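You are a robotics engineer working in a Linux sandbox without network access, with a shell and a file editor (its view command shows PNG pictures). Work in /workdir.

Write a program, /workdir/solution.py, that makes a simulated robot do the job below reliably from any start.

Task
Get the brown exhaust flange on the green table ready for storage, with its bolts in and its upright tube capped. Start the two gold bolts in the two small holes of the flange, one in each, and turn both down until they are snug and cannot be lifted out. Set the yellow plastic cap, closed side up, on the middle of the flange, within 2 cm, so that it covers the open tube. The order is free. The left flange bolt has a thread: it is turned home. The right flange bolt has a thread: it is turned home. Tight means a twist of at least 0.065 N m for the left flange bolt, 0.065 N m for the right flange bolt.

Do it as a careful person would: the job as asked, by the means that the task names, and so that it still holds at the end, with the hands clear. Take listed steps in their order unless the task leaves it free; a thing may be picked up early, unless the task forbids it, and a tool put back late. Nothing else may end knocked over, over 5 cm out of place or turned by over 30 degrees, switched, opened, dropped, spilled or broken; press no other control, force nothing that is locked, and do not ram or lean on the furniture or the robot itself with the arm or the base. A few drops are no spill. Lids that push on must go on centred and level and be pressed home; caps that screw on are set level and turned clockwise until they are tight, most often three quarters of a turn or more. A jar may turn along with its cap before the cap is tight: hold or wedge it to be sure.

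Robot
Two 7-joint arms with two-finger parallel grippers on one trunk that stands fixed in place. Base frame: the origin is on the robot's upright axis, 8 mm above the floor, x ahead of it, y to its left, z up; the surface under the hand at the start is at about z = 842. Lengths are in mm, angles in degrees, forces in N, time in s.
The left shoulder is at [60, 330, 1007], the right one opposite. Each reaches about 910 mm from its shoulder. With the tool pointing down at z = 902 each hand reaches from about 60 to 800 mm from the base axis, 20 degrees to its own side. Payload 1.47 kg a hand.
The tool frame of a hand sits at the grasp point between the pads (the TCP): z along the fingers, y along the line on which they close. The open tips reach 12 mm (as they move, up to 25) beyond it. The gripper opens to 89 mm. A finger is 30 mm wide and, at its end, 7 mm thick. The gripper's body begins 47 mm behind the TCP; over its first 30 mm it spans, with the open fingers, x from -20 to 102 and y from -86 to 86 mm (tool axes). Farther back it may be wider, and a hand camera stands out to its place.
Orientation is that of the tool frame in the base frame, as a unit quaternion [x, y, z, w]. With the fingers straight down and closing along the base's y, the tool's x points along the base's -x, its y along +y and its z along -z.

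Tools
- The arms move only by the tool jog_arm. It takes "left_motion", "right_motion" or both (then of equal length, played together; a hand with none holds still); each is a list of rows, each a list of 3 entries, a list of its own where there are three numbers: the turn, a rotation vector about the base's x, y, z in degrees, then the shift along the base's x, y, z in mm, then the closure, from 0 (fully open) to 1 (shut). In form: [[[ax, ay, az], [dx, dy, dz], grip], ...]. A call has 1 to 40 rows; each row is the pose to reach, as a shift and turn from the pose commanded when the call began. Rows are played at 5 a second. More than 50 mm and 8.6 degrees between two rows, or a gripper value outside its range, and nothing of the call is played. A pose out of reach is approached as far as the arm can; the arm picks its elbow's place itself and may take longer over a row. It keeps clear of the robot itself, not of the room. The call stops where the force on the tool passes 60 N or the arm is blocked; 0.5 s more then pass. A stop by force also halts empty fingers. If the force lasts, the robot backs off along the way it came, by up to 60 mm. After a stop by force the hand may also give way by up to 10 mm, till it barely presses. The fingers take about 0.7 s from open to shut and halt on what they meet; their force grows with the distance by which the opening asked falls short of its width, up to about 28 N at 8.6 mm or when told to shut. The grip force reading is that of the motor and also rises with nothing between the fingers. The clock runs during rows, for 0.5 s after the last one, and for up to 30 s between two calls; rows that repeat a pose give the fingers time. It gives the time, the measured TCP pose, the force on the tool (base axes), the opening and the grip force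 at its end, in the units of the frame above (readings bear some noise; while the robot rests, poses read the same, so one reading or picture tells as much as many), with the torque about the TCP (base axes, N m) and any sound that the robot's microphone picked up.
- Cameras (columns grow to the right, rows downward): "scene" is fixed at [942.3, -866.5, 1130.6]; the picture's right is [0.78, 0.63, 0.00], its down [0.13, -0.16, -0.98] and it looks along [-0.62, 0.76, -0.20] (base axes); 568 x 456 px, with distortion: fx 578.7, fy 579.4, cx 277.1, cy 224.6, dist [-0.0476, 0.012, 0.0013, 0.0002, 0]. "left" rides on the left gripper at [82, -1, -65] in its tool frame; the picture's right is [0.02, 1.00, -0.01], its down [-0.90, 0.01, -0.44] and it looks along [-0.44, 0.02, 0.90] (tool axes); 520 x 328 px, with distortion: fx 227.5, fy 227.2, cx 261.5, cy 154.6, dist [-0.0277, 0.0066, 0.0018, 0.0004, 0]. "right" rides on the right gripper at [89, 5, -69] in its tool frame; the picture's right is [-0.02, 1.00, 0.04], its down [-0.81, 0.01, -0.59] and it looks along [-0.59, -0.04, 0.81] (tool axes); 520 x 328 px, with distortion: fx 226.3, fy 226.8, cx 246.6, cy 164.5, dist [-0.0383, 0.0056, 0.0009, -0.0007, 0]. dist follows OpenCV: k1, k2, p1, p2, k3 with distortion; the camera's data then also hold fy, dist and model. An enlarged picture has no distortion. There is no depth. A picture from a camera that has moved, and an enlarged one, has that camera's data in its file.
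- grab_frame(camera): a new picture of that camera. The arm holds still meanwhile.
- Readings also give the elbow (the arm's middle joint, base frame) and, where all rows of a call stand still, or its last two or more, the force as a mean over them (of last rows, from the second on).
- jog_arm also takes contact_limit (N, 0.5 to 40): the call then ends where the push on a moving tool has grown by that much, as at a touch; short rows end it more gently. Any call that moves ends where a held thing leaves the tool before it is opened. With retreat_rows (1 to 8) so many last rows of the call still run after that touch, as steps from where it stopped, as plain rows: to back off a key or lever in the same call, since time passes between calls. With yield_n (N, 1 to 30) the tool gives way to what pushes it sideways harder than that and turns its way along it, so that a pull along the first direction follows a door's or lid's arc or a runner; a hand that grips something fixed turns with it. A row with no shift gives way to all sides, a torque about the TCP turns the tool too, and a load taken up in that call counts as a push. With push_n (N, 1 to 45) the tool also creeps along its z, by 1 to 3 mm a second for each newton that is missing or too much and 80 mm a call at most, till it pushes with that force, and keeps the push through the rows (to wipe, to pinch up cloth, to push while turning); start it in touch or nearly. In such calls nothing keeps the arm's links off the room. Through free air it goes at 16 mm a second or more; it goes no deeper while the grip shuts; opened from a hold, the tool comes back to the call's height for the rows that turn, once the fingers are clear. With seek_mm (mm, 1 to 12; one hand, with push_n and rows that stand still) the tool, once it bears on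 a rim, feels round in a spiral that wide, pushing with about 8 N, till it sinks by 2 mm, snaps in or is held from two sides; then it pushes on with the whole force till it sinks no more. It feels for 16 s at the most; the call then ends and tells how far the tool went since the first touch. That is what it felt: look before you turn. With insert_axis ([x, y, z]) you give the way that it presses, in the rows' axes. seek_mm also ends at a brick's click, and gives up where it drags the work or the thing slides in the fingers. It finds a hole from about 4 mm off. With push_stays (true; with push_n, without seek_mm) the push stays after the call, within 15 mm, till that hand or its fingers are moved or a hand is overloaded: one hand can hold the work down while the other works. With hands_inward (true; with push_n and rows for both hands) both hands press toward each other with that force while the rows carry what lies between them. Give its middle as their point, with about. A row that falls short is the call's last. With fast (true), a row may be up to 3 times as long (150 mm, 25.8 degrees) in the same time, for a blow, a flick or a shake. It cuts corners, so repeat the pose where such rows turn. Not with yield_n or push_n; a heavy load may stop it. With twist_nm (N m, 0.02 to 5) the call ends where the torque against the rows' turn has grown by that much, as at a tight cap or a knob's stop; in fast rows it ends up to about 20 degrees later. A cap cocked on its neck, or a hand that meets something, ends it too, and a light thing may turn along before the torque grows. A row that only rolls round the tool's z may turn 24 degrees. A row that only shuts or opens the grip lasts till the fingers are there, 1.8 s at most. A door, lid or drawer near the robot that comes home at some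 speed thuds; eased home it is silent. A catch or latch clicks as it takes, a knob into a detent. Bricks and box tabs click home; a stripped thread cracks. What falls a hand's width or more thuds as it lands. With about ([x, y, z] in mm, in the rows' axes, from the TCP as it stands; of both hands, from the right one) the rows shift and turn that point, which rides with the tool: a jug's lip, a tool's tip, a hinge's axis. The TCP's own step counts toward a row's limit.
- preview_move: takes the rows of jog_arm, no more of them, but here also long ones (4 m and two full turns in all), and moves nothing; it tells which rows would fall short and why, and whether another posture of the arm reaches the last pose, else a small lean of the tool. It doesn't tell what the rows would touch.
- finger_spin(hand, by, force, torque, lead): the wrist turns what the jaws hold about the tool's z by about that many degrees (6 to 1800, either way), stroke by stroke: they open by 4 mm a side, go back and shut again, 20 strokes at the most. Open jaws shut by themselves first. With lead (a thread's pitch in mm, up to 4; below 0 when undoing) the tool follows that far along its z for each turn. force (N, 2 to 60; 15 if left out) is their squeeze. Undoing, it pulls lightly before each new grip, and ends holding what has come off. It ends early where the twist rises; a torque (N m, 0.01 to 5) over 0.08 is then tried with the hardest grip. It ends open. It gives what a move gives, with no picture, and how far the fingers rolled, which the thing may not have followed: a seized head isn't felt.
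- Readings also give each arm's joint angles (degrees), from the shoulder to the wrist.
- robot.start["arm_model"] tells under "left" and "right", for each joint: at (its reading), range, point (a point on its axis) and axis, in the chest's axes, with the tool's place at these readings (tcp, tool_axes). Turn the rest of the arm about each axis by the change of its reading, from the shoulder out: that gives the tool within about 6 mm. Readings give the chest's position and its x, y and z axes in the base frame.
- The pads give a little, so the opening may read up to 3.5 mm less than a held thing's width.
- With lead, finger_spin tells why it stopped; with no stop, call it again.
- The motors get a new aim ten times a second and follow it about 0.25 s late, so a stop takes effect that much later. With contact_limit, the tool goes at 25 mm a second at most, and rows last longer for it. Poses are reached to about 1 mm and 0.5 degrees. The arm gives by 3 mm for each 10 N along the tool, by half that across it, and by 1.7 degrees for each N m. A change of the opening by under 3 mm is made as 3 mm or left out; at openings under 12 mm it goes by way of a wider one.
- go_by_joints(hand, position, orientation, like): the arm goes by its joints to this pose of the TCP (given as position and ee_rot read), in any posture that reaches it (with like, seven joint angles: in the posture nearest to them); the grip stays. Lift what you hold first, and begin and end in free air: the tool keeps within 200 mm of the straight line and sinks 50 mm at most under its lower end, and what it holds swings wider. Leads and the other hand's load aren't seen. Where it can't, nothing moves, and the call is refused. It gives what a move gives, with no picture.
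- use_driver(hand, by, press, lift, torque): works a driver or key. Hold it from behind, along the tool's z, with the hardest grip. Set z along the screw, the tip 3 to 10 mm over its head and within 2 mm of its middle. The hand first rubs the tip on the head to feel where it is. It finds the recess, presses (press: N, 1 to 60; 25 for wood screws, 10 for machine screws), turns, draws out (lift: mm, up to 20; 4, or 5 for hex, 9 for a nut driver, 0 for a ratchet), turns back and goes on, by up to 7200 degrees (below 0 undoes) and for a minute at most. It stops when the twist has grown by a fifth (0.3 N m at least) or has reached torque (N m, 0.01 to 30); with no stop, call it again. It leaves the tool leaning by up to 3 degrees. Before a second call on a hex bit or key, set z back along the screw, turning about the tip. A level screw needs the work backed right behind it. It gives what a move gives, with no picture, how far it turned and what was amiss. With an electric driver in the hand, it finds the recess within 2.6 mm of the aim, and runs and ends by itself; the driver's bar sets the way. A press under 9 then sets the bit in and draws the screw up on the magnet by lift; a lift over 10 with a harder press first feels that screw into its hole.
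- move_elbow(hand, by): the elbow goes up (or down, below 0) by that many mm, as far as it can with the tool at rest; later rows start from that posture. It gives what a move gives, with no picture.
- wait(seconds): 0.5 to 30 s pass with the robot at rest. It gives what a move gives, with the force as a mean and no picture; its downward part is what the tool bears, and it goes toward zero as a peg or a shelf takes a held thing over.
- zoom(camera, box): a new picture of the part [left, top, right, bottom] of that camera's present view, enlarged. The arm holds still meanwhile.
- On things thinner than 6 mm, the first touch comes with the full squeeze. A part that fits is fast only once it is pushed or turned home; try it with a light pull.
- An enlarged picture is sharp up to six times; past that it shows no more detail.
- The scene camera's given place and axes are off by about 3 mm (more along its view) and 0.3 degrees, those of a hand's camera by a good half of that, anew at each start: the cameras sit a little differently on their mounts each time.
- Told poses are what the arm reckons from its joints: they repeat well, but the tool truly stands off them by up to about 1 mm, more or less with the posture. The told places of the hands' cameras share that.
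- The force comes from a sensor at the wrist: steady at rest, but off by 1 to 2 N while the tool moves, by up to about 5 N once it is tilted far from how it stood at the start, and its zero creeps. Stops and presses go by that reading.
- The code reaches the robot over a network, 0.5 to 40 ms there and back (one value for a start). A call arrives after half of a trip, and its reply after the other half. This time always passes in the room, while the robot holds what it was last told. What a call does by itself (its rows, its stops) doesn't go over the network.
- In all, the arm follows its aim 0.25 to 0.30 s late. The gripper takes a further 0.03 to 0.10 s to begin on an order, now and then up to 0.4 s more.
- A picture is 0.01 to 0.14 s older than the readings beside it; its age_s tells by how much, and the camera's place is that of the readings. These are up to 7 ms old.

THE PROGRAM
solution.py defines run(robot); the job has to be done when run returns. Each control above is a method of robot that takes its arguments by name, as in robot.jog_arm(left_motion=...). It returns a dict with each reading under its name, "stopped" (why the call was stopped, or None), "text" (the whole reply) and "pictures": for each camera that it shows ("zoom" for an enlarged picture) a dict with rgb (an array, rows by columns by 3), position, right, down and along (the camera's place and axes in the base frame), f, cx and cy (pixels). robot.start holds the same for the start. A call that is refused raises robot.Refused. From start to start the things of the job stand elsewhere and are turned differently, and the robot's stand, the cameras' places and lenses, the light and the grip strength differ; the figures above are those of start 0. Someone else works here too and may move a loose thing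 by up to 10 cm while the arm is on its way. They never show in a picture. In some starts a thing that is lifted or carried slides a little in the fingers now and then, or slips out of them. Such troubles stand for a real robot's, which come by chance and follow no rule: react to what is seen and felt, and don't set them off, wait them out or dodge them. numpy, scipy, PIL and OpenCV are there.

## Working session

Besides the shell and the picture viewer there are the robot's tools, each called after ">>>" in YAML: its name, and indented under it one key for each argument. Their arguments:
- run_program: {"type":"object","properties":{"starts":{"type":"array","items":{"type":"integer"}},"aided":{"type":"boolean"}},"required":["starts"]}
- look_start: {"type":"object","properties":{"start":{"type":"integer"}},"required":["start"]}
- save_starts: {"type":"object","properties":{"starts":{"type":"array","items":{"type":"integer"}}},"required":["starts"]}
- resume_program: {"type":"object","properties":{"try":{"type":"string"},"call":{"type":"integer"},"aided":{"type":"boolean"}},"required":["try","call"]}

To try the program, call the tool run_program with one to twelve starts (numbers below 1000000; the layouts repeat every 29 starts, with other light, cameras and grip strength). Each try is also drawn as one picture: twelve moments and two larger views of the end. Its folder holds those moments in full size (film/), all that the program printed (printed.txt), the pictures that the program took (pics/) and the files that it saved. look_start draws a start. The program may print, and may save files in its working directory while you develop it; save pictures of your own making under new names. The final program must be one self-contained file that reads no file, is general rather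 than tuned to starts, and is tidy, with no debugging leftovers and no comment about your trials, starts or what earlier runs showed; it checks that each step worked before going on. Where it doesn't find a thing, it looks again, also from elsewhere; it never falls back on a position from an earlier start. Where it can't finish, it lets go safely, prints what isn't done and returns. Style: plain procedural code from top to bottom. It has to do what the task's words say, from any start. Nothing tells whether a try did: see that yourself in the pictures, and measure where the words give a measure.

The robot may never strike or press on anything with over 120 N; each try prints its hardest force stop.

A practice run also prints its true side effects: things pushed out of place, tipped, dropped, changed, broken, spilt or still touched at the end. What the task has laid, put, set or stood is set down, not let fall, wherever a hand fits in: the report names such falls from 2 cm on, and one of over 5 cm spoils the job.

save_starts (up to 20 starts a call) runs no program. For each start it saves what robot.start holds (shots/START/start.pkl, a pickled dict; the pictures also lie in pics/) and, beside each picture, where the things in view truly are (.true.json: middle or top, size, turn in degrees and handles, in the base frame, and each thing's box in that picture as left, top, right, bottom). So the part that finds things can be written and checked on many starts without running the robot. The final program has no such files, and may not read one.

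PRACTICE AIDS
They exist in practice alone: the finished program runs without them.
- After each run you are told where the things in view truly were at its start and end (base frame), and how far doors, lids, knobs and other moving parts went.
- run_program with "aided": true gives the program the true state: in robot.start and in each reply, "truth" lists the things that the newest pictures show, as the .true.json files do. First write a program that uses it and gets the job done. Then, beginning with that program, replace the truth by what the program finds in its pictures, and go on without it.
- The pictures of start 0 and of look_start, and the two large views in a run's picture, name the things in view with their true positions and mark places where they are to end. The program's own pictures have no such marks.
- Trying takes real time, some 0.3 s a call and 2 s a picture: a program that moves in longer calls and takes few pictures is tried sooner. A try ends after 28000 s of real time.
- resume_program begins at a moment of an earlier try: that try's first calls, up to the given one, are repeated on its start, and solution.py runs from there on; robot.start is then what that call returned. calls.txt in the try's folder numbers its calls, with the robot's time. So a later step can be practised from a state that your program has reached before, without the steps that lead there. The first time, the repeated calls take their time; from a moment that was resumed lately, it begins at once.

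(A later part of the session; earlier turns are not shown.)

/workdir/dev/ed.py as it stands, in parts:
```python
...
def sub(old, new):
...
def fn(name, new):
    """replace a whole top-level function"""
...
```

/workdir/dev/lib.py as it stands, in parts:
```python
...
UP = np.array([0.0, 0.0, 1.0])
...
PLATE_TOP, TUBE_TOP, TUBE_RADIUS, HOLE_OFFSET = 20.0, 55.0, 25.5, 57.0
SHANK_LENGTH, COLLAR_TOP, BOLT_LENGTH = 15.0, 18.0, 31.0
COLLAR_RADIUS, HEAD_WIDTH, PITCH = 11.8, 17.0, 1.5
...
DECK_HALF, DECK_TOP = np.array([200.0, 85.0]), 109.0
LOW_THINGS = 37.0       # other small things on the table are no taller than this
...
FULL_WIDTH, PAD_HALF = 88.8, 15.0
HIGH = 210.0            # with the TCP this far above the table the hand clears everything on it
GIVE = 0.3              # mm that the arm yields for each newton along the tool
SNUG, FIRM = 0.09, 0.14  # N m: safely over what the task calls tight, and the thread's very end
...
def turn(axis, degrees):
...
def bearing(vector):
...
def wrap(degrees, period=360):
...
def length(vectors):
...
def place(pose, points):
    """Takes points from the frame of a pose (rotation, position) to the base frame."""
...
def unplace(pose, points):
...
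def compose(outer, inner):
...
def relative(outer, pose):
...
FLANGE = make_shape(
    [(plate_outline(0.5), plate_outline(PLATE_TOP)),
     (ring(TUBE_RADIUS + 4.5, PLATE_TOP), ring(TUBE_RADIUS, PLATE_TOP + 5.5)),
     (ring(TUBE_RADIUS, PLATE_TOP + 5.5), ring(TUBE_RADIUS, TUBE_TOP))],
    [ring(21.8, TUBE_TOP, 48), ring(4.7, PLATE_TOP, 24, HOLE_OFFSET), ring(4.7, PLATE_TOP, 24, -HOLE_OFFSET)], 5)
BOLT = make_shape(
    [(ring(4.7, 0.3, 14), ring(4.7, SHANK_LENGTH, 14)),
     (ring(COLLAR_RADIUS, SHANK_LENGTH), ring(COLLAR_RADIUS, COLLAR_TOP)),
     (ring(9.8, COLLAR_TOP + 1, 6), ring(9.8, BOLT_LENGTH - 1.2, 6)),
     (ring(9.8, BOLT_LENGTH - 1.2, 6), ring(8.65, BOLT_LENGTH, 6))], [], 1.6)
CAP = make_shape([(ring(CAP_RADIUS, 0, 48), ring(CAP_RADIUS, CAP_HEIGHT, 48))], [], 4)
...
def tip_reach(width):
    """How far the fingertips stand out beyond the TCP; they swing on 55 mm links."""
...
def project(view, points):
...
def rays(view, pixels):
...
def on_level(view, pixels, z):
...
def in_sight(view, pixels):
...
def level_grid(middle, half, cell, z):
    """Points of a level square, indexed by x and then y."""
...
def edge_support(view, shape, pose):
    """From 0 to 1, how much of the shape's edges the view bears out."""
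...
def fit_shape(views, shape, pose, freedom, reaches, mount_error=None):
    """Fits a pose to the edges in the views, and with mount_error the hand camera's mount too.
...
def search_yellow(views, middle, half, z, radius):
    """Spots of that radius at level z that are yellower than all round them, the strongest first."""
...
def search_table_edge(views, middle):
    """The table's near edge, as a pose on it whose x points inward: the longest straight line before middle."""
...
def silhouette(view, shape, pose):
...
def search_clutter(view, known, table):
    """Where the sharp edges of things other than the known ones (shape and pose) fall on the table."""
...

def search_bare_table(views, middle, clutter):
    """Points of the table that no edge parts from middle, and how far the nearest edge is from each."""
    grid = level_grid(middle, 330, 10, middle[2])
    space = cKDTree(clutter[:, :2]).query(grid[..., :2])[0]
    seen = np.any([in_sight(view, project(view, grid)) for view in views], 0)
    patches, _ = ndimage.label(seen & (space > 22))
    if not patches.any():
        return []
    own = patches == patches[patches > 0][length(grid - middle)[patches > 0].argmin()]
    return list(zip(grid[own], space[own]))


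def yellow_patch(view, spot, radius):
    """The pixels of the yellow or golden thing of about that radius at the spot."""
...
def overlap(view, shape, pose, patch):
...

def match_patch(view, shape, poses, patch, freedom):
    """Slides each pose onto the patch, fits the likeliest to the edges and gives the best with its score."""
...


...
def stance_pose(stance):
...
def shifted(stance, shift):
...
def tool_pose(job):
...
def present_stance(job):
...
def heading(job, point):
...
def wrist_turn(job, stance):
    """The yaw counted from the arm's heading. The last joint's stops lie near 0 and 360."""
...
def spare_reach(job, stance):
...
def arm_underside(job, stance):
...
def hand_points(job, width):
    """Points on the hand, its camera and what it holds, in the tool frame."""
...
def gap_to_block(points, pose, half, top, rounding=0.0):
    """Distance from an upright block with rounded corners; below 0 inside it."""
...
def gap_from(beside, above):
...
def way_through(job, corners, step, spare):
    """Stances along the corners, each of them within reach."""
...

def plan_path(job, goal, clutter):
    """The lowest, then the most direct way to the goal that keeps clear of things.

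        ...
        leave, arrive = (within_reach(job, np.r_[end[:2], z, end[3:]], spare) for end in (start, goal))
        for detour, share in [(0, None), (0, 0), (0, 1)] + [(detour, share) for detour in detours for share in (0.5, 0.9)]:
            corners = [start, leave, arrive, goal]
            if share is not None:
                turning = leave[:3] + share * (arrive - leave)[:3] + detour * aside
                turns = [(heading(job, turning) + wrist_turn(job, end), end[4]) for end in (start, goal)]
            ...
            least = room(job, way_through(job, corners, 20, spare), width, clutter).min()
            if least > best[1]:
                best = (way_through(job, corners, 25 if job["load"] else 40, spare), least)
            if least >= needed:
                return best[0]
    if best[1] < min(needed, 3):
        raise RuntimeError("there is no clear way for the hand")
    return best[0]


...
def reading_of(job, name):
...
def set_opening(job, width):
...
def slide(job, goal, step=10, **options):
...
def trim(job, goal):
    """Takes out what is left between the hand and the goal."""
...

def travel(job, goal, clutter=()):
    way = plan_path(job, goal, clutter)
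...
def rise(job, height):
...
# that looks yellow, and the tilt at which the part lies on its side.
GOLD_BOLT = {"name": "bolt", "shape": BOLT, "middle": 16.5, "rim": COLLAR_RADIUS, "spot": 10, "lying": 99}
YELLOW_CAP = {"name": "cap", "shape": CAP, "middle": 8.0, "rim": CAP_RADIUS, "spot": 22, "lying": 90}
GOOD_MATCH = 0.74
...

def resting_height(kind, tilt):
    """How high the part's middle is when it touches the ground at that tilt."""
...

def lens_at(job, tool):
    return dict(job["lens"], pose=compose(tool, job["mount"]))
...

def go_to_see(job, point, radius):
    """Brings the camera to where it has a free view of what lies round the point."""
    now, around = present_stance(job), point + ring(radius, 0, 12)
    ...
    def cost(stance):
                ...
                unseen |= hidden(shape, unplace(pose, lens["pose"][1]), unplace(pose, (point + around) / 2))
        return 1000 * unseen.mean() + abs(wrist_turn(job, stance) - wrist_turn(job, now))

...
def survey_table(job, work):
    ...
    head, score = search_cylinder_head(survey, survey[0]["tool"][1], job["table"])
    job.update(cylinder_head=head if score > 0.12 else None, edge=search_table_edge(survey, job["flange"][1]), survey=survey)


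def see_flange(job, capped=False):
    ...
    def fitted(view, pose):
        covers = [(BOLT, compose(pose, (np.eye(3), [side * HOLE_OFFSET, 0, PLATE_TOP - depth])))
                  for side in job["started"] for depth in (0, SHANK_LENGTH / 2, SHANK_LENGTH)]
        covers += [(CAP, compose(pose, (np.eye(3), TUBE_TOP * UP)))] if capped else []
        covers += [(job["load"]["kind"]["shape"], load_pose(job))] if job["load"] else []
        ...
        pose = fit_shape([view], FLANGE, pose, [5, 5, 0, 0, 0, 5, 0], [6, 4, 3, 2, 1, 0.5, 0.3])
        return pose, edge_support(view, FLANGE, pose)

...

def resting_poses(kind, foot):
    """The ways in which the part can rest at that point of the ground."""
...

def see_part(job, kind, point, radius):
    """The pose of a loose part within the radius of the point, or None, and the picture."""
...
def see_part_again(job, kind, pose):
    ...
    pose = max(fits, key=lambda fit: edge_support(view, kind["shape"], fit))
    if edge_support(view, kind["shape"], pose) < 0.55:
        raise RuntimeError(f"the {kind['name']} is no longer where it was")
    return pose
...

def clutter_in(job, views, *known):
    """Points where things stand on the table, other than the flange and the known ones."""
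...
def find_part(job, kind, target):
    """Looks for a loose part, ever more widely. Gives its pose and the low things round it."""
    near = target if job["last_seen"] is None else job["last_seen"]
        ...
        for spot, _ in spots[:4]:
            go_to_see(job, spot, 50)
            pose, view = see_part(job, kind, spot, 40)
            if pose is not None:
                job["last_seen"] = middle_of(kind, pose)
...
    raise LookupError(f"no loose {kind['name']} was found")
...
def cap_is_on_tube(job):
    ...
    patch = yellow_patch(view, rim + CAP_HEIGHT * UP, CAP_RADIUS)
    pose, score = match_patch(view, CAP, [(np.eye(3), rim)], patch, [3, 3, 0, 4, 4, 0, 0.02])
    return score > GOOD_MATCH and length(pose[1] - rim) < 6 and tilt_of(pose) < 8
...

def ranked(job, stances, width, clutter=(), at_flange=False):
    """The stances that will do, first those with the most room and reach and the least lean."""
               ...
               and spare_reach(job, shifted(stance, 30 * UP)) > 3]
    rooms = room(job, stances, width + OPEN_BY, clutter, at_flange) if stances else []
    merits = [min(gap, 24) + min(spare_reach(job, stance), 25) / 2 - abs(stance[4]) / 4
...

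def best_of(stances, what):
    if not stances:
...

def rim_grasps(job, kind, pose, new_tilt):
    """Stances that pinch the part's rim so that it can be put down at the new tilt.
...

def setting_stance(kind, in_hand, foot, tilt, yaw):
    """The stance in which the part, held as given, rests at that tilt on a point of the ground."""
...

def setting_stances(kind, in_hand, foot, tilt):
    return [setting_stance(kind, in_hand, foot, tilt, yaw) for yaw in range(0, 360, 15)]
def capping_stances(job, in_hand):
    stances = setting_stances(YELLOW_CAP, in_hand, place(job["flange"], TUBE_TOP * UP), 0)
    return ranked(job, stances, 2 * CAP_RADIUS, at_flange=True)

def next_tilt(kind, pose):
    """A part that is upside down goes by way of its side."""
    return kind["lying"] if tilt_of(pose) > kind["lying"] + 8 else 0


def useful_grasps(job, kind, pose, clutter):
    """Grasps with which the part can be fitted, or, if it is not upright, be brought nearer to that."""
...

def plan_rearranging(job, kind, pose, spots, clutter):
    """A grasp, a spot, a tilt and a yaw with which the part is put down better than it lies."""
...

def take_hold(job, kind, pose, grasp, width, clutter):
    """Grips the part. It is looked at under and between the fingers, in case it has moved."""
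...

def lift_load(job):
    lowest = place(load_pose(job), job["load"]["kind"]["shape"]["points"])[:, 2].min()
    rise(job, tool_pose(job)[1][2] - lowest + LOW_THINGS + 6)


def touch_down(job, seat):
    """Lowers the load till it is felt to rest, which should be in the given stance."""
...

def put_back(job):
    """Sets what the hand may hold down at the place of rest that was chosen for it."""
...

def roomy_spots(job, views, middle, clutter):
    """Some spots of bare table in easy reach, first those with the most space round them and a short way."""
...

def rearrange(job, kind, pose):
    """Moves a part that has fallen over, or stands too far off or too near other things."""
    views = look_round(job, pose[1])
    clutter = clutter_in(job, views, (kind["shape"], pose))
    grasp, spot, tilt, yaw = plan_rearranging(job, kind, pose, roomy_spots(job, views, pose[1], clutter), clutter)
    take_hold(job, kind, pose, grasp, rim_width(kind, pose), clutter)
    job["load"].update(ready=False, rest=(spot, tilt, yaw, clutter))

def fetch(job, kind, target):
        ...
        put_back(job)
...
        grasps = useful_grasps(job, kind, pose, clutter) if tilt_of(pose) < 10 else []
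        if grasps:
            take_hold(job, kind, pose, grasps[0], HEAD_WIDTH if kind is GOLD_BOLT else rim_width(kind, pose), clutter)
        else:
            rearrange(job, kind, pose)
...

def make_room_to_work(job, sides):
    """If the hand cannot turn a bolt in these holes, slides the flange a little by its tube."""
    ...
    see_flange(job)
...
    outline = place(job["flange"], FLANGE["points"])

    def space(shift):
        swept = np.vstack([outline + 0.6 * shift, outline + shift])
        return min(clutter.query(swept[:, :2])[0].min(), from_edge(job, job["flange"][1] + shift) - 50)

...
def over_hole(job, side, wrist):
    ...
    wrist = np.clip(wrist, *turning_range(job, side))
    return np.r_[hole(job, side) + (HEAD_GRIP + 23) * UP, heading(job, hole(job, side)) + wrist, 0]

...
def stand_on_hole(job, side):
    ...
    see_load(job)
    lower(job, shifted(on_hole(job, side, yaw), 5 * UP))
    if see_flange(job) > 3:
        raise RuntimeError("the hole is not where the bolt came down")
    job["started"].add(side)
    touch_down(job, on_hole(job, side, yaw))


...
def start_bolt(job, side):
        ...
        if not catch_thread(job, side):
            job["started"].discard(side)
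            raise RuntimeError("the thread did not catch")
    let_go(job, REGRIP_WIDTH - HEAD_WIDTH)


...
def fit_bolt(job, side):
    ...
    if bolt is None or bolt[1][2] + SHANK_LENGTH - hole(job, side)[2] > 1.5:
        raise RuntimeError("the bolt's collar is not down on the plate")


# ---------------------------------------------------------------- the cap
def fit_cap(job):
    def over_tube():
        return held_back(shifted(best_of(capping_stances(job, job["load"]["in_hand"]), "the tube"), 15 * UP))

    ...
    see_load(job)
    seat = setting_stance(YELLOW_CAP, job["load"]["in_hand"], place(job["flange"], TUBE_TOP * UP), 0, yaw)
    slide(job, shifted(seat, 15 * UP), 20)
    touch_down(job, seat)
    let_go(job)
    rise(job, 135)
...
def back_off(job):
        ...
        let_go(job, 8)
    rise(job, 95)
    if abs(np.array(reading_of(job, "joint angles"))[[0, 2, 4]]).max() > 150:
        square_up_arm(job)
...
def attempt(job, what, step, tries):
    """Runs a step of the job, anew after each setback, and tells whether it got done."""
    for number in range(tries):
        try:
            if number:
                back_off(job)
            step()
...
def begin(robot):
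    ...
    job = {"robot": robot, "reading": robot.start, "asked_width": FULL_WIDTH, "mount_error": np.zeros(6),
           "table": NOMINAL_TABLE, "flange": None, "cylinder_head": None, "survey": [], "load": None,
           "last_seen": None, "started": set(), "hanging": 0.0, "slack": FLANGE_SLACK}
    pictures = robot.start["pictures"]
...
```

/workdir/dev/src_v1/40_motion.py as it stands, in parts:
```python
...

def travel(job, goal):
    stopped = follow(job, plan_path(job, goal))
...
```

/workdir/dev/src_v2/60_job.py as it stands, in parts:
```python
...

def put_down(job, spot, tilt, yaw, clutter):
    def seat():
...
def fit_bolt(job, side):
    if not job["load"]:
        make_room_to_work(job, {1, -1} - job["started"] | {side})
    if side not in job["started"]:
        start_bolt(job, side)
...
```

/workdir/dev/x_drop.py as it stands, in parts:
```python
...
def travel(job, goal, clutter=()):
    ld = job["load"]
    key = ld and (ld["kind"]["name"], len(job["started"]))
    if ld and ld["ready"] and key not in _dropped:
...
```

View /workdir/dev/v.png

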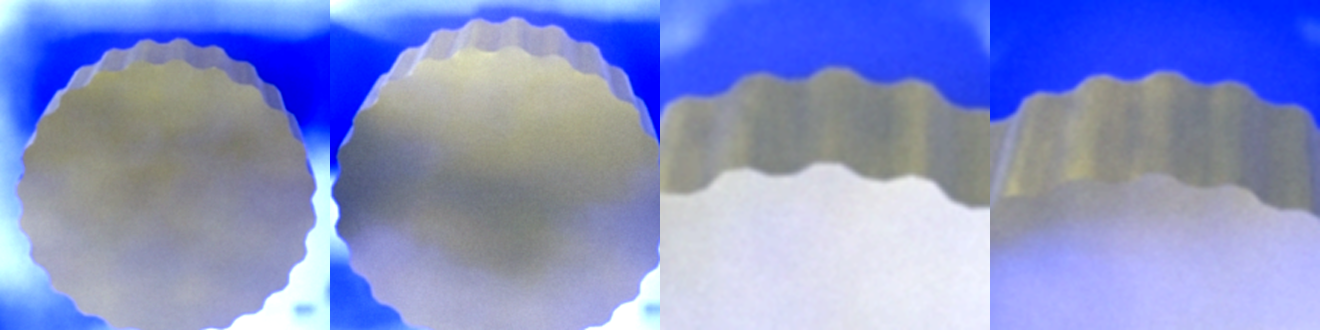

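```bash
cd /workdir && cp -r src dev/src_v3 && cd dev && python3 - <<'E'
from ed import *
import re,glob
# ---- planning
fn('room','''
def gap_to_flange(job, points):
    local = unplace(job["flange"], points)
    gaps = [(local @ normals.T - offsets).max(-1) for normals, offsets in FLANGE["planes"]]
    for side in job["started"]:
        top = BOLT_LENGTH - (SHANK_LENGTH if side in job["tight"] else 0)
        gaps.append(gap_to_block(points, (np.eye(3), hole(job, side)), 0, top, COLLAR_RADIUS))
    return np.min(gaps, 0)


def room(job, stances, width, at_flange=False):
    """The hand's and arm's least distance from other things in each stance.

    Distances from low things, whose places are known better, count double. A held bolt
    also keeps away from the tube's mouth, into which it could fall.
    """
    hand = hand_points(job, width)
    points = np.array([np.vstack([place(stance_pose(stance), hand), arm_underside(job, stance)]) for stance in stances])
    height = points[..., 2] - job["table"]
    gaps = [2 * height[:, :len(hand)][:, hand[:, 2] < -20]]
    if job["cylinder_head"] is not None:
        for half, top in ((DECK_HALF + 12, 95), (DECK_HALF, DECK_TOP), (DECK_HALF - 12, 126), ([152, 54], 178)):
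            gaps.append(gap_to_block(points, job["cylinder_head"], half, top))
    if job["clutter"] is not None and not at_flange:
        low, near = height < TUBE_TOP + 15, np.full(height.shape, 50.0)
        beside = job["clutter"].query(points[low][:, :2], distance_upper_bound=20)[0].clip(0, 20) - 2
        near[low] = np.minimum(gap_from(beside, height[low] - LOW_THINGS), gap_to_flange(job, points[low]))
        gaps.append(2 * near)
        if job["load"] and job["load"]["kind"] is GOLD_BOLT:
            gaps.append(length(np.array(stances)[:, None, :2] - job["flange"][1][:2]) - TUBE_RADIUS - 5)
    return np.min([gap.min(1) for gap in gaps], 0)
''')
sub('''def plan_path(job, goal, clutter):''','''def kept_low(job, way, width):
    """The way, lowered wherever there is room, so that a load that slips has not far to fall."""
    way = np.array([present_stance(job)] + way)
    for stance in way[1:-1]:
        fall = lowest_point(job["load"]["kind"], compose(stance_pose(stance), job["load"]["in_hand"])) - job["table"]
        drops = np.r_[0, np.arange(fall - CARRY, 0, -4)[::-1]]
        free = np.minimum.accumulate(room(job, [shifted(stance, -drop * UP) for drop in drops], width)) > 2 * CARRY
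        stance[2] -= drops[max(free.sum() - 1, 0)]
    way[1:-1, 2] = ndimage.maximum_filter1d(way[:, 2], 3)[1:-1]
    return way_through(job, list(way), 18, 0)


def plan_path(job, goal):''')
sub('''            if least > best[1]:
                best = (way_through(job, corners, 25 if job["load"] else 40, spare), least)
            if least >= needed:
                return best[0]
    if best[1] < min(needed, 3):
        raise RuntimeError("there is no clear way for the hand")
    return best[0]
''','''            if best[1] < min(least, needed):
                best = (corners, least)
        if best[1] >= needed:
            break
    if best[1] < min(needed, 3):
        raise RuntimeError("there is no clear way for the hand")
    if job["load"]:
        return kept_low(job, way_through(job, best[0], 15, spare), width)
    return way_through(job, best[0], 40, spare)
''')
sub('''        for detour, share in [(0, None), (0, 0), (0, 1)] + [(detour, share) for detour in detours for share in (0.5, 0.9)]:
''','''        for detour, share in [(0, None), (0, 0), (0, 1)] + [(detour, share) for detour in detours for share in (0.5, 0.9)]:
            if best[1] >= needed:
                break
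''')
sub('''        if best[1] >= needed:
            break
    if best[1] < min''','''    if best[1] < min''')
sub('GIVE = 0.3 ','CARRY = 8.0             # a load travels this far above what lies under it\nGIVE = 0.3 ')
sub('def travel(job, goal, clutter=()):','def travel(job, goal):')
sub('def ranked(job, stances, width, clutter=(), at_flange=False):','def ranked(job, stances, width, at_flange=False):')
sub('width + OPEN_BY, clutter, at_flange)','width + OPEN_BY, at_flange)')
p='/workdir/src/40_motion.py'; s=open(p).read(); open(p,'w').write(s.replace(', clutter)',')'))
# ---- searching
fn('search_bare_table','''
def search_bare_table(views, middle, clutter):
    """Points of the table that no edge parts from middle, and how far the nearest edge is from each."""
    grid = level_grid(middle, 330, 10, middle[2])
    space = clutter.query(grid[..., :2])[0]
    seen = np.any([in_sight(view, project(view, grid)) for view in views], 0)
    patches, _ = ndimage.label(seen & (space > 22))
    if not patches.any():
        return []
    own = patches == patches[patches > 0][length(grid - middle)[patches > 0].argmin()]
    return list(zip(grid[own], space[own]))
''')
fn('match_patch','''
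def middle_pixel(patch):
    return np.argwhere(patch).mean(0)[::-1] if patch.any() else np.zeros(2)


def match_patches(sights, shape, poses, freedom):
    """Slides each pose onto the patches (view and pixels), fits the likeliest and gives the best with its score."""
    def slid(pose):
        view, patch = sights[0]
        level = place(pose, shape["points"].mean(0))[2]
        here, there = on_level(view, [middle_pixel(silhouette(view, shape, pose)), middle_pixel(patch)], level)
        return pose[0], pose[1] + there - here

    def cover(pose):
        return np.mean([overlap(view, shape, pose, patch) for view, patch in sights])

    views = [view for view, _ in sights]
    fits = [fit_shape(views, shape, pose, freedom, [2, 1.5, 1, 0.6, 0.3, 0.2]) for pose in sorted(map(slid, poses), key=cover)[-8:]]
    scores = [(cover(pose) + np.mean([edge_support(view, shape, pose) for view in views])) / 2 for pose in fits]
    return max(zip(fits, scores), key=lambda fit: fit[1])


def crossing(sights):
    """The point nearest to the lines of sight through the middles of the patches."""
    lines = [rays(view, [middle_pixel(patch)])[0] for view, patch in sights]
    across = [np.eye(3) - np.outer(line, line) for line in lines]
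    return np.linalg.pinv(sum(across)) @ sum(plane @ view["pose"][1] for plane, (view, _) in zip(across, sights))
''')
# ---- looking
sub('"spot": 10, "lying": 99}','"spot": 10, "lying": 102}')
fn('resting_height','''
def lowest_point(kind, pose):
    return place(pose, kind["shape"]["points"])[:, 2].min()


def centred(kind, rotation, middle):
    return rotation, middle - kind["middle"] * rotation[:, 2]


def resting_height(kind, rotation):
    """How high the part's middle is when it touches the ground."""
    return -lowest_point(kind, centred(kind, rotation, 0 * UP))
''')
sub('def go_to_see(job, point, radius):\n    """Brings the camera to where it has a free view of what lies round the point."""','def go_to_see(job, point, radius, swing=0):\n    """Brings the camera to a free view of what lies round the point, with the wrist turned by about swing."""')
sub('abs(wrist_turn(job, stance) - wrist_turn(job, now))','abs(abs(wrist_turn(job, stance) - wrist_turn(job, now)) - swing)')
sub('''edge=search_table_edge(survey, job["flange"][1]), survey=survey)
''','''edge=search_table_edge(survey, job["flange"][1]), survey=survey)
    map_clutter(job, survey)
''')
fn('resting_poses','''
def ways_to_lie(kind, tilts):
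    """Rotations in which the part stands either way up or lies at one of the tilts."""
    rolls, ends = ((0, 30), (0, 180)) if kind is GOLD_BOLT else ((0,), (0,))
    standing = [turn("ZY", [yaw, tilt]) for tilt in ends for yaw in range(0, 60, 20)]
    return standing + [turn("ZYZ", [yaw, tilt, roll]) for tilt in tilts for yaw in range(0, 360, 20) for roll in rolls]
''')
fn('see_part','''
def see_patch(job, kind, point):
    """An enlarged view, with the pixels of the yellow thing nearest to the point."""
    view = take_view(job, point, 40 + kind["rim"])
    spots = [spot for spot, _ in search_yellow([view], point, 80, point[2] + 4, kind["spot"]) if not is_taken(job, spot)]
    return view, yellow_patch(view, min(spots, key=lambda spot: length(spot - point), default=point), kind["rim"])


def see_part(job, kind, point):
    """The pose of the loose part at the point, or None. One that may have fallen is looked at from two sides."""
    def resting(middle):
        foot = np.r_[middle[:2], floor_at(job, middle)]
        poses = [centred(kind, way, foot + resting_height(kind, way) * UP) for way in ways_to_lie(kind, [kind["lying"]])]
        return match_patches(sights, kind["shape"], poses, [3, 3, 0, 0, 0, 15, 0.02 if kind is YELLOW_CAP else 0])

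    go_to_see(job, point, 50)
    sights = [see_patch(job, kind, point)]
    pose, score = resting(point)
    if score > 0.45 and (score < GOOD_MATCH or job["last_seen"] is not None):
        go_to_see(job, middle_of(kind, pose), 50, swing=100)
        sights.append(see_patch(job, kind, middle_of(kind, pose)))
        pose, score = resting(crossing(sights))
        poses = [centred(kind, way, crossing(sights)) for way in ways_to_lie(kind, range(25, 160, 26))]
        propped, better = match_patches(sights, kind["shape"], poses, [3, 3, 3, 12, 12, 12, 0])
        if better > score + 0.05:
            pose, score = propped, better
    if score < GOOD_MATCH:
        return None
    if kind is YELLOW_CAP and tilt_of(pose) > 90:
        pose = centred(kind, pose[0] @ turn("y", 180), middle_of(kind, pose))
    map_clutter(job, [sights[0][0]], (kind["shape"], pose), keep_beyond=50)
    return pose
''')
fn('clutter_in','''
def map_clutter(job, views, *known, keep_beyond=None):
    """Notes where things stand on the table, other than the flange with its bolts and a known part.

    With keep_beyond, what was noted farther than that from the part stays in the map.
    """
    things = [(FLANGE, job["flange"]), *known, *bolts_in(job, job["flange"])]
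    points = np.vstack([search_clutter(view, things, job["table"]) for view in views])
    points = points[(from_edge(job, points) > 10) & (gap_to_flange(job, points) > 4)][:, :2]
    if keep_beyond:
        noted = job["clutter"].data
        points = np.vstack([points, noted[length(noted - known[0][1][1][:2]) > keep_beyond]])
    job["clutter"] = cKDTree(2 * np.unique(np.round(points / 2), axis=0))
''')
sub('''def lens_at(job, tool):''','''def bolts_in(job, flange):
    """Shapes and poses that cover the started bolts, however deep they are in."""
    return [(BOLT, compose(flange, (np.eye(3), [side * HOLE_OFFSET, 0, PLATE_TOP - depth])))
            for side in job["started"] for depth in (0, SHANK_LENGTH / 2, SHANK_LENGTH)]


def lens_at(job, tool):''')
sub('''        covers = [(BOLT, compose(pose, (np.eye(3), [side * HOLE_OFFSET, 0, PLATE_TOP - depth])))
                  for side in job["started"] for depth in (0, SHANK_LENGTH / 2, SHANK_LENGTH)]
        covers += [(CAP''','''        covers = bolts_in(job, pose)
        covers += [(CAP''')
sub('''            go_to_see(job, spot, 50)
            pose, view = see_part(job, kind, spot, 40)
''','''            pose = see_part(job, kind, spot)
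''')
sub('return pose, clutter_in(job, [view], (kind["shape"], pose))','return pose')
sub('Gives its pose and the low things round it.','Gives its pose.')
sub('''match_patch(view, CAP, [(np.eye(3), rim)], patch, [3''','''match_patches([(view, patch)], CAP, [(np.eye(3), rim)], [3''')
sub('''if edge_support(view, kind["shape"], pose) < 0.55:
        raise RuntimeError(f"the {kind['name']} is no longer''','''if edge_support(view, kind["shape"], pose) < (0.55 if tilt_of(pose) < 10 else 0.4):
        raise RuntimeError(f"the {kind['name']} is no longer''')
# ---- grasps
fn('rim_grasps','''
def rim_grasps(job, kind, pose, new_tilt=None):
    """Stances that pinch the part's rim so that it can be put down at a new tilt, or from any side just to move it.

    The pads reach as far past the middle as the ground allows, both now and then.
    """
    tilt, middle, grasps = tilt_of(pose), middle_of(kind, pose), []
    change = 0 if new_tilt is None else tilt - new_tilt
    heights = (middle[2] - floor_at(job, middle) - 1, resting_height(kind, turn("y", tilt - change)))
    offsets = np.arange(-9.0, 9.1)
    ways = [bearing(pose[0][:, 2])] if change and 10 < tilt < 170 else range(0, 360, 15)
    for sense in (1, -1) if change > 10 else (1,):
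        for lean in LEANS:
            leans = np.array([lean, np.clip(lean - sense * change, *LEANS[[0, -1]])])
            depths = np.min([(height - (PAD_HALF + np.sign(angle) * offsets) * abs(np.sin(angle))) / np.cos(angle)
                             for angle, height in zip(np.radians(leans), heights)], 0).clip(None, 9)
            best = (depths - 0.05 * abs(offsets)).argmax()
            for pick in (best, 0, -1) if new_tilt is None and lean == 0 else (best,):
                if depths[pick] > 3 and abs(lean - sense * change - leans[1]) < 6:
                    in_hand = [offsets[pick], 0, tip_reach(rim_width(kind, pose)) - depths[pick]]
                    grasps += [stance_holding(middle, way + 90 - 90 * sense, lean, in_hand) for way in ways]
    return grasps
''')
fn('setting_stance','''
def lean_for(in_hand, tilt=0):
    """The hand's lean that brings a part, held as given, to that tilt."""
    upright = np.degrees(np.arctan2(in_hand[0][0, 2], -in_hand[0][2, 2]))
    lean = min(wrap(upright + tilt), wrap(upright - tilt), key=lambda lean: abs(lean - LEANS.mean()))
    return np.clip(lean, *LEANS[[0, -1]])


def setting_stance(kind, in_hand, foot, yaw, lean):
    """The stance in which the part, held as given, touches the ground with its middle over that point of it."""
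    stance = stance_holding(foot, yaw, lean, middle_of(kind, in_hand))
    return shifted(stance, (foot[2] - lowest_point(kind, compose(stance_pose(stance), in_hand))) * UP)
''')
fn('setting_stances','''
def setting_stances(kind, in_hand, foot, lean):
    return [setting_stance(kind, in_hand, foot, yaw, lean) for yaw in range(0, 360, 15)]
''')
sub('place(job["flange"], TUBE_TOP * UP), 0)\n','place(job["flange"], TUBE_TOP * UP), lean_for(in_hand))\n')
sub('tilt_of(pose) > kind["lying"] + 8','tilt_of(pose) > kind["lying"] + 15')
fn('useful_grasps','''
def useful_grasps(job, kind, pose):
    """Grasps with which the part can be fitted, or, if it is not upright, be brought nearer to that on the spot."""
    if kind is GOLD_BOLT and tilt_of(pose) < 10:
        grasps = [np.r_[pose[1] + HEAD_GRIP * UP, bearing(pose[0][:, 0]) + yaw, 0] for yaw in range(0, 360, 60)]
        return ranked(job, grasps, HEAD_WIDTH)
    tilt, width = next_tilt(kind, pose), rim_width(kind, pose)
    foot = np.r_[middle_of(kind, pose)[:2], job["table"]]

    def has_goal(grasp):
        in_hand = relative(stance_pose(grasp), pose)
        if tilt_of(pose) < 10:
            return capping_stances(job, in_hand)
        return ranked(job, setting_stances(kind, in_hand, foot, lean_for(in_hand, tilt)), width)

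    return [grasp for grasp in ranked(job, rim_grasps(job, kind, pose, tilt), width)[:8] if has_goal(grasp)]
''')
fn('plan_rearranging','''
def plan_rearranging(job, kind, pose, spots):
    """A grasp, its width, and the stance in which the part is then put down better than it lies."""
    for tilt in [next_tilt(kind, pose), None] if tilt_of(pose) > 10 else [None]:
        width = max(rim_width(kind, pose), BOLT_LENGTH if tilt is None and tilt_of(pose) > 10 else 0)
        for grasp in varied(job, ranked(job, rim_grasps(job, kind, pose, tilt), width)[:4]):
            in_hand = relative(stance_pose(grasp), pose)
            lean = grasp[4] if tilt is None else lean_for(in_hand, tilt)
            for spot in spots:
                for goal in ranked(job, setting_stances(kind, in_hand, spot, lean), width):
                    if useful_grasps(job, kind, compose(stance_pose(goal), in_hand)):
                        return grasp, width, goal
    raise LookupError(f"the {kind['name']} lies where the fingers cannot take it")
''')
sub('''def best_of(stances, what):''','''def varied(job, options):
    """The options, beginning with another one after each setback."""
    first = job["setbacks"] % max(len(options), 1)
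    return options[first:] + options[:first]


def best_of(stances, what):''')
fn('take_hold','''
def take_hold(job, kind, pose, grasp, width, new_place=None):
    """Grips the part, to fit it or to take it to a new place. It is looked at from close by, in case it has moved."""
    job["asked_width"] = width + OPEN_BY
    travel(job, shifted(grasp, 30 * UP))
    for go in (lower, trim):
        seen = see_part_again(job, kind, pose)
        pose, grasp = seen, shifted(grasp, middle_of(kind, seen) - middle_of(kind, pose))
        go(job, grasp)
    least = width if new_place is None else 0.6 * rim_width(kind, pose)
    set_opening(job, least - 12)
    if not least - 3.5 < reading_of(job, "width") < width + 3:
        raise RuntimeError(f"the fingers did not close on the {kind['name']} as they should")
    job["load"] = {"kind": kind, "width": reading_of(job, "width"), "in_hand": relative(tool_pose(job), pose),
                   "ready": new_place is None, "rest": grasp if new_place is None else new_place}
''')
fn('lift_load','''
def lift_load(job):
    slide(job, shifted(present_stance(job), CARRY * UP), 4)
''')
fn('put_back','''
def put_down(job):
    """Sets what the hand may hold down at the place of rest that was chosen for it."""
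    if job["load"]:
        lift_load(job)
        travel(job, shifted(job["load"]["rest"], CARRY * UP))
        slide(job, shifted(job["load"]["rest"], -CARRY * UP), 0.7, contact_limit=3)
        let_go(job)
        rise(job, tool_pose(job)[1][2] - job["table"] + 50)
''')
fn('roomy_spots','''
def roomy_spots(job, views, middle):
    """Some spots of bare table in easy reach, first those with the most space round them and a short way."""
    options = []
    for spot, space in search_bare_table(views, np.r_[middle[:2], job["table"]], job["clutter"]):
        space = min(space, gap_to_flange(job, spot), from_edge(job, spot) / 2)
        if space > 33 and 30 < spare_reach(job, np.r_[spot + 90 * UP, 0, 0]) < 360:
            way = length((spot - middle)[:2])
            options.append((spot, min(space, 70) - way / 10 + (100 if way < 1 else 0)))
    spots = []
    for spot, _ in sorted(options, key=lambda option: -option[1]):
        if len(spots) < 12 and all(length(spot - other) > 35 for other in spots):
            spots.append(spot)
    return spots
''')
fn('rearrange','''
def rearrange(job, kind, pose):
    """Takes up a part that has fallen over, or stands too far off or too near other things."""
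    views = look_round(job, middle_of(kind, pose))
    map_clutter(job, views, (kind["shape"], pose))
    take_hold(job, kind, pose, *plan_rearranging(job, kind, pose, roomy_spots(job, views, middle_of(kind, pose))))
''')
sub('''        pose, clutter = find_part(job, kind, target)
        grasps = useful_grasps(job, kind, pose, clutter) if tilt_of(pose) < 10 else []
        if grasps:
            take_hold(job, kind, pose, grasps[0], HEAD_WIDTH if kind is GOLD_BOLT else rim_width(kind, pose), clutter)
''','''        pose = find_part(job, kind, target)
        grasps = varied(job, useful_grasps(job, kind, pose)[:3]) if tilt_of(pose) < 10 else []
        if grasps:
            take_hold(job, kind, pose, grasps[0], HEAD_WIDTH if kind is GOLD_BOLT else rim_width(kind, pose))
''')
sub('''    clutter = cKDTree(clutter_in(job, views)[:, :2])
''','''    map_clutter(job, views)
''')
sub('min(clutter.query(swept','min(job["clutter"].query(swept')
sub('''(HEAD_GRIP + 23) * UP, heading(job, hole''','''(HEAD_GRIP + (CARRY + 2 if job["load"] else 23)) * UP, heading(job, hole''')
fn('on_hole','')
sub('''    lower(job, shifted(on_hole(job, side, yaw), 5 * UP))
    if see_flange(job) > 3:
        raise RuntimeError("the hole is not where the bolt came down")
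    job["started"].add(side)
    touch_down(job, on_hole(job, side, yaw))
''','''    job["started"].add(side)
    touch_down(job, hole(job, side), yaw)
''')
sub('''    lift_load(job)
    least, most = turning_range(job, side)
''','''    job["started"].discard(side)
    lift_load(job)
    least, most = turning_range(job, side)
''')
sub('''            job["started"].discard(side)
            raise RuntimeError("the thread did''','''            raise RuntimeError("the thread did''')
fn('touch_down','''
def touch_down(job, foot, yaw):
    """Brings the load upright over that point and lowers it till it is felt to rest."""
    seat = setting_stance(job["load"]["kind"], job["load"]["in_hand"], foot, yaw, lean_for(job["load"]["in_hand"]))
    if length((seat - present_stance(job))[:2]) > 10:
        slide(job, shifted(seat, CARRY * UP), 15)
    lower(job, shifted(seat, 4 * UP))
    trim(job, shifted(seat, 4 * UP))
    if not slide(job, shifted(seat, -6 * UP), 0.7, contact_limit=3):
        raise RuntimeError(f"the {job['load']['kind']['name']} met nothing where it should have come to rest")
''')
sub('''    seat = setting_stance(YELLOW_CAP, job["load"]["in_hand"], place(job["flange"], TUBE_TOP * UP), 0, yaw)
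    slide(job, shifted(seat, 15 * UP), 20)
    touch_down(job, seat)
''','''    touch_down(job, place(job["flange"], TUBE_TOP * UP), yaw)
''')
sub('"the tube"), 15 * UP))','"the tube"), (CARRY + 2) * UP))')
sub('''is not down on the plate")
''','''is not down on the plate")
    job["tight"].add(side)
''')
sub('''    rise(job, 95)
    if abs(''','''    if not job["load"]:
        rise(job, 95)
    if abs(''')
sub('''    for number in range(tries):
        try:
            if number:
''','''    for job["setbacks"] in range(tries):
        try:
            if job["setbacks"]:
''')
sub('"cylinder_head": None, "survey": []','"cylinder_head": None, "clutter": None, "survey": []')
sub('"started": set(), "hanging"','"started": set(), "tight": set(), "hanging"')
p='/workdir/src/60_job.py'; s=open(p).read(); open(p,'w').write(s.replace('put_back(','put_down('))
E
cd .. && sed -i 's/ match_patch / match_patches /' dev/debug.py && sed -i 's/goal, clutter=()/goal/; s/goal, clutter)/goal)/; s/key = ld and (ld\["kind"\]\["name"\], len(job\["started"\]))/key = ld and (ld["kind"]["name"], _dropped.get("side"))/; s/^    make_room_to_work/    _dropped["side"] = side\n    make_room_to_work/' dev/x_drop.py && sh dev/build.sh dev/x_drop.py && python3 -m pyflakes dev/lib.py; grep -n "clutter" src/60_job.py src/40_motion.py | cut -c1-110
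```

```text
src/60_job.py:182:    for spot, space in search_bare_table(views, np.r_[middle[:2], job["table"]], job["clutte
src/60_job.py:197:    map_clutter(job, views, (kind["shape"], pose))
src/60_job.py:245:    map_clutter(job, views)
src/60_job.py:250:        return min(job["clutter"].query(swept[:, :2])[0].min(), from_edge(job, job["flange"]
src/60_job.py:491:           "table": NOMINAL_TABLE, "flange": None, "cylinder_head": None, "clutter": None, "
src/40_motion.py:103:    if job["clutter"] is not None and not at_flange:
src/40_motion.py:105:        beside = job["clutter"].query(points[low][:, :2], distance_upper_bound=20)[0].cli
python3.13: No module named pyflakes
```

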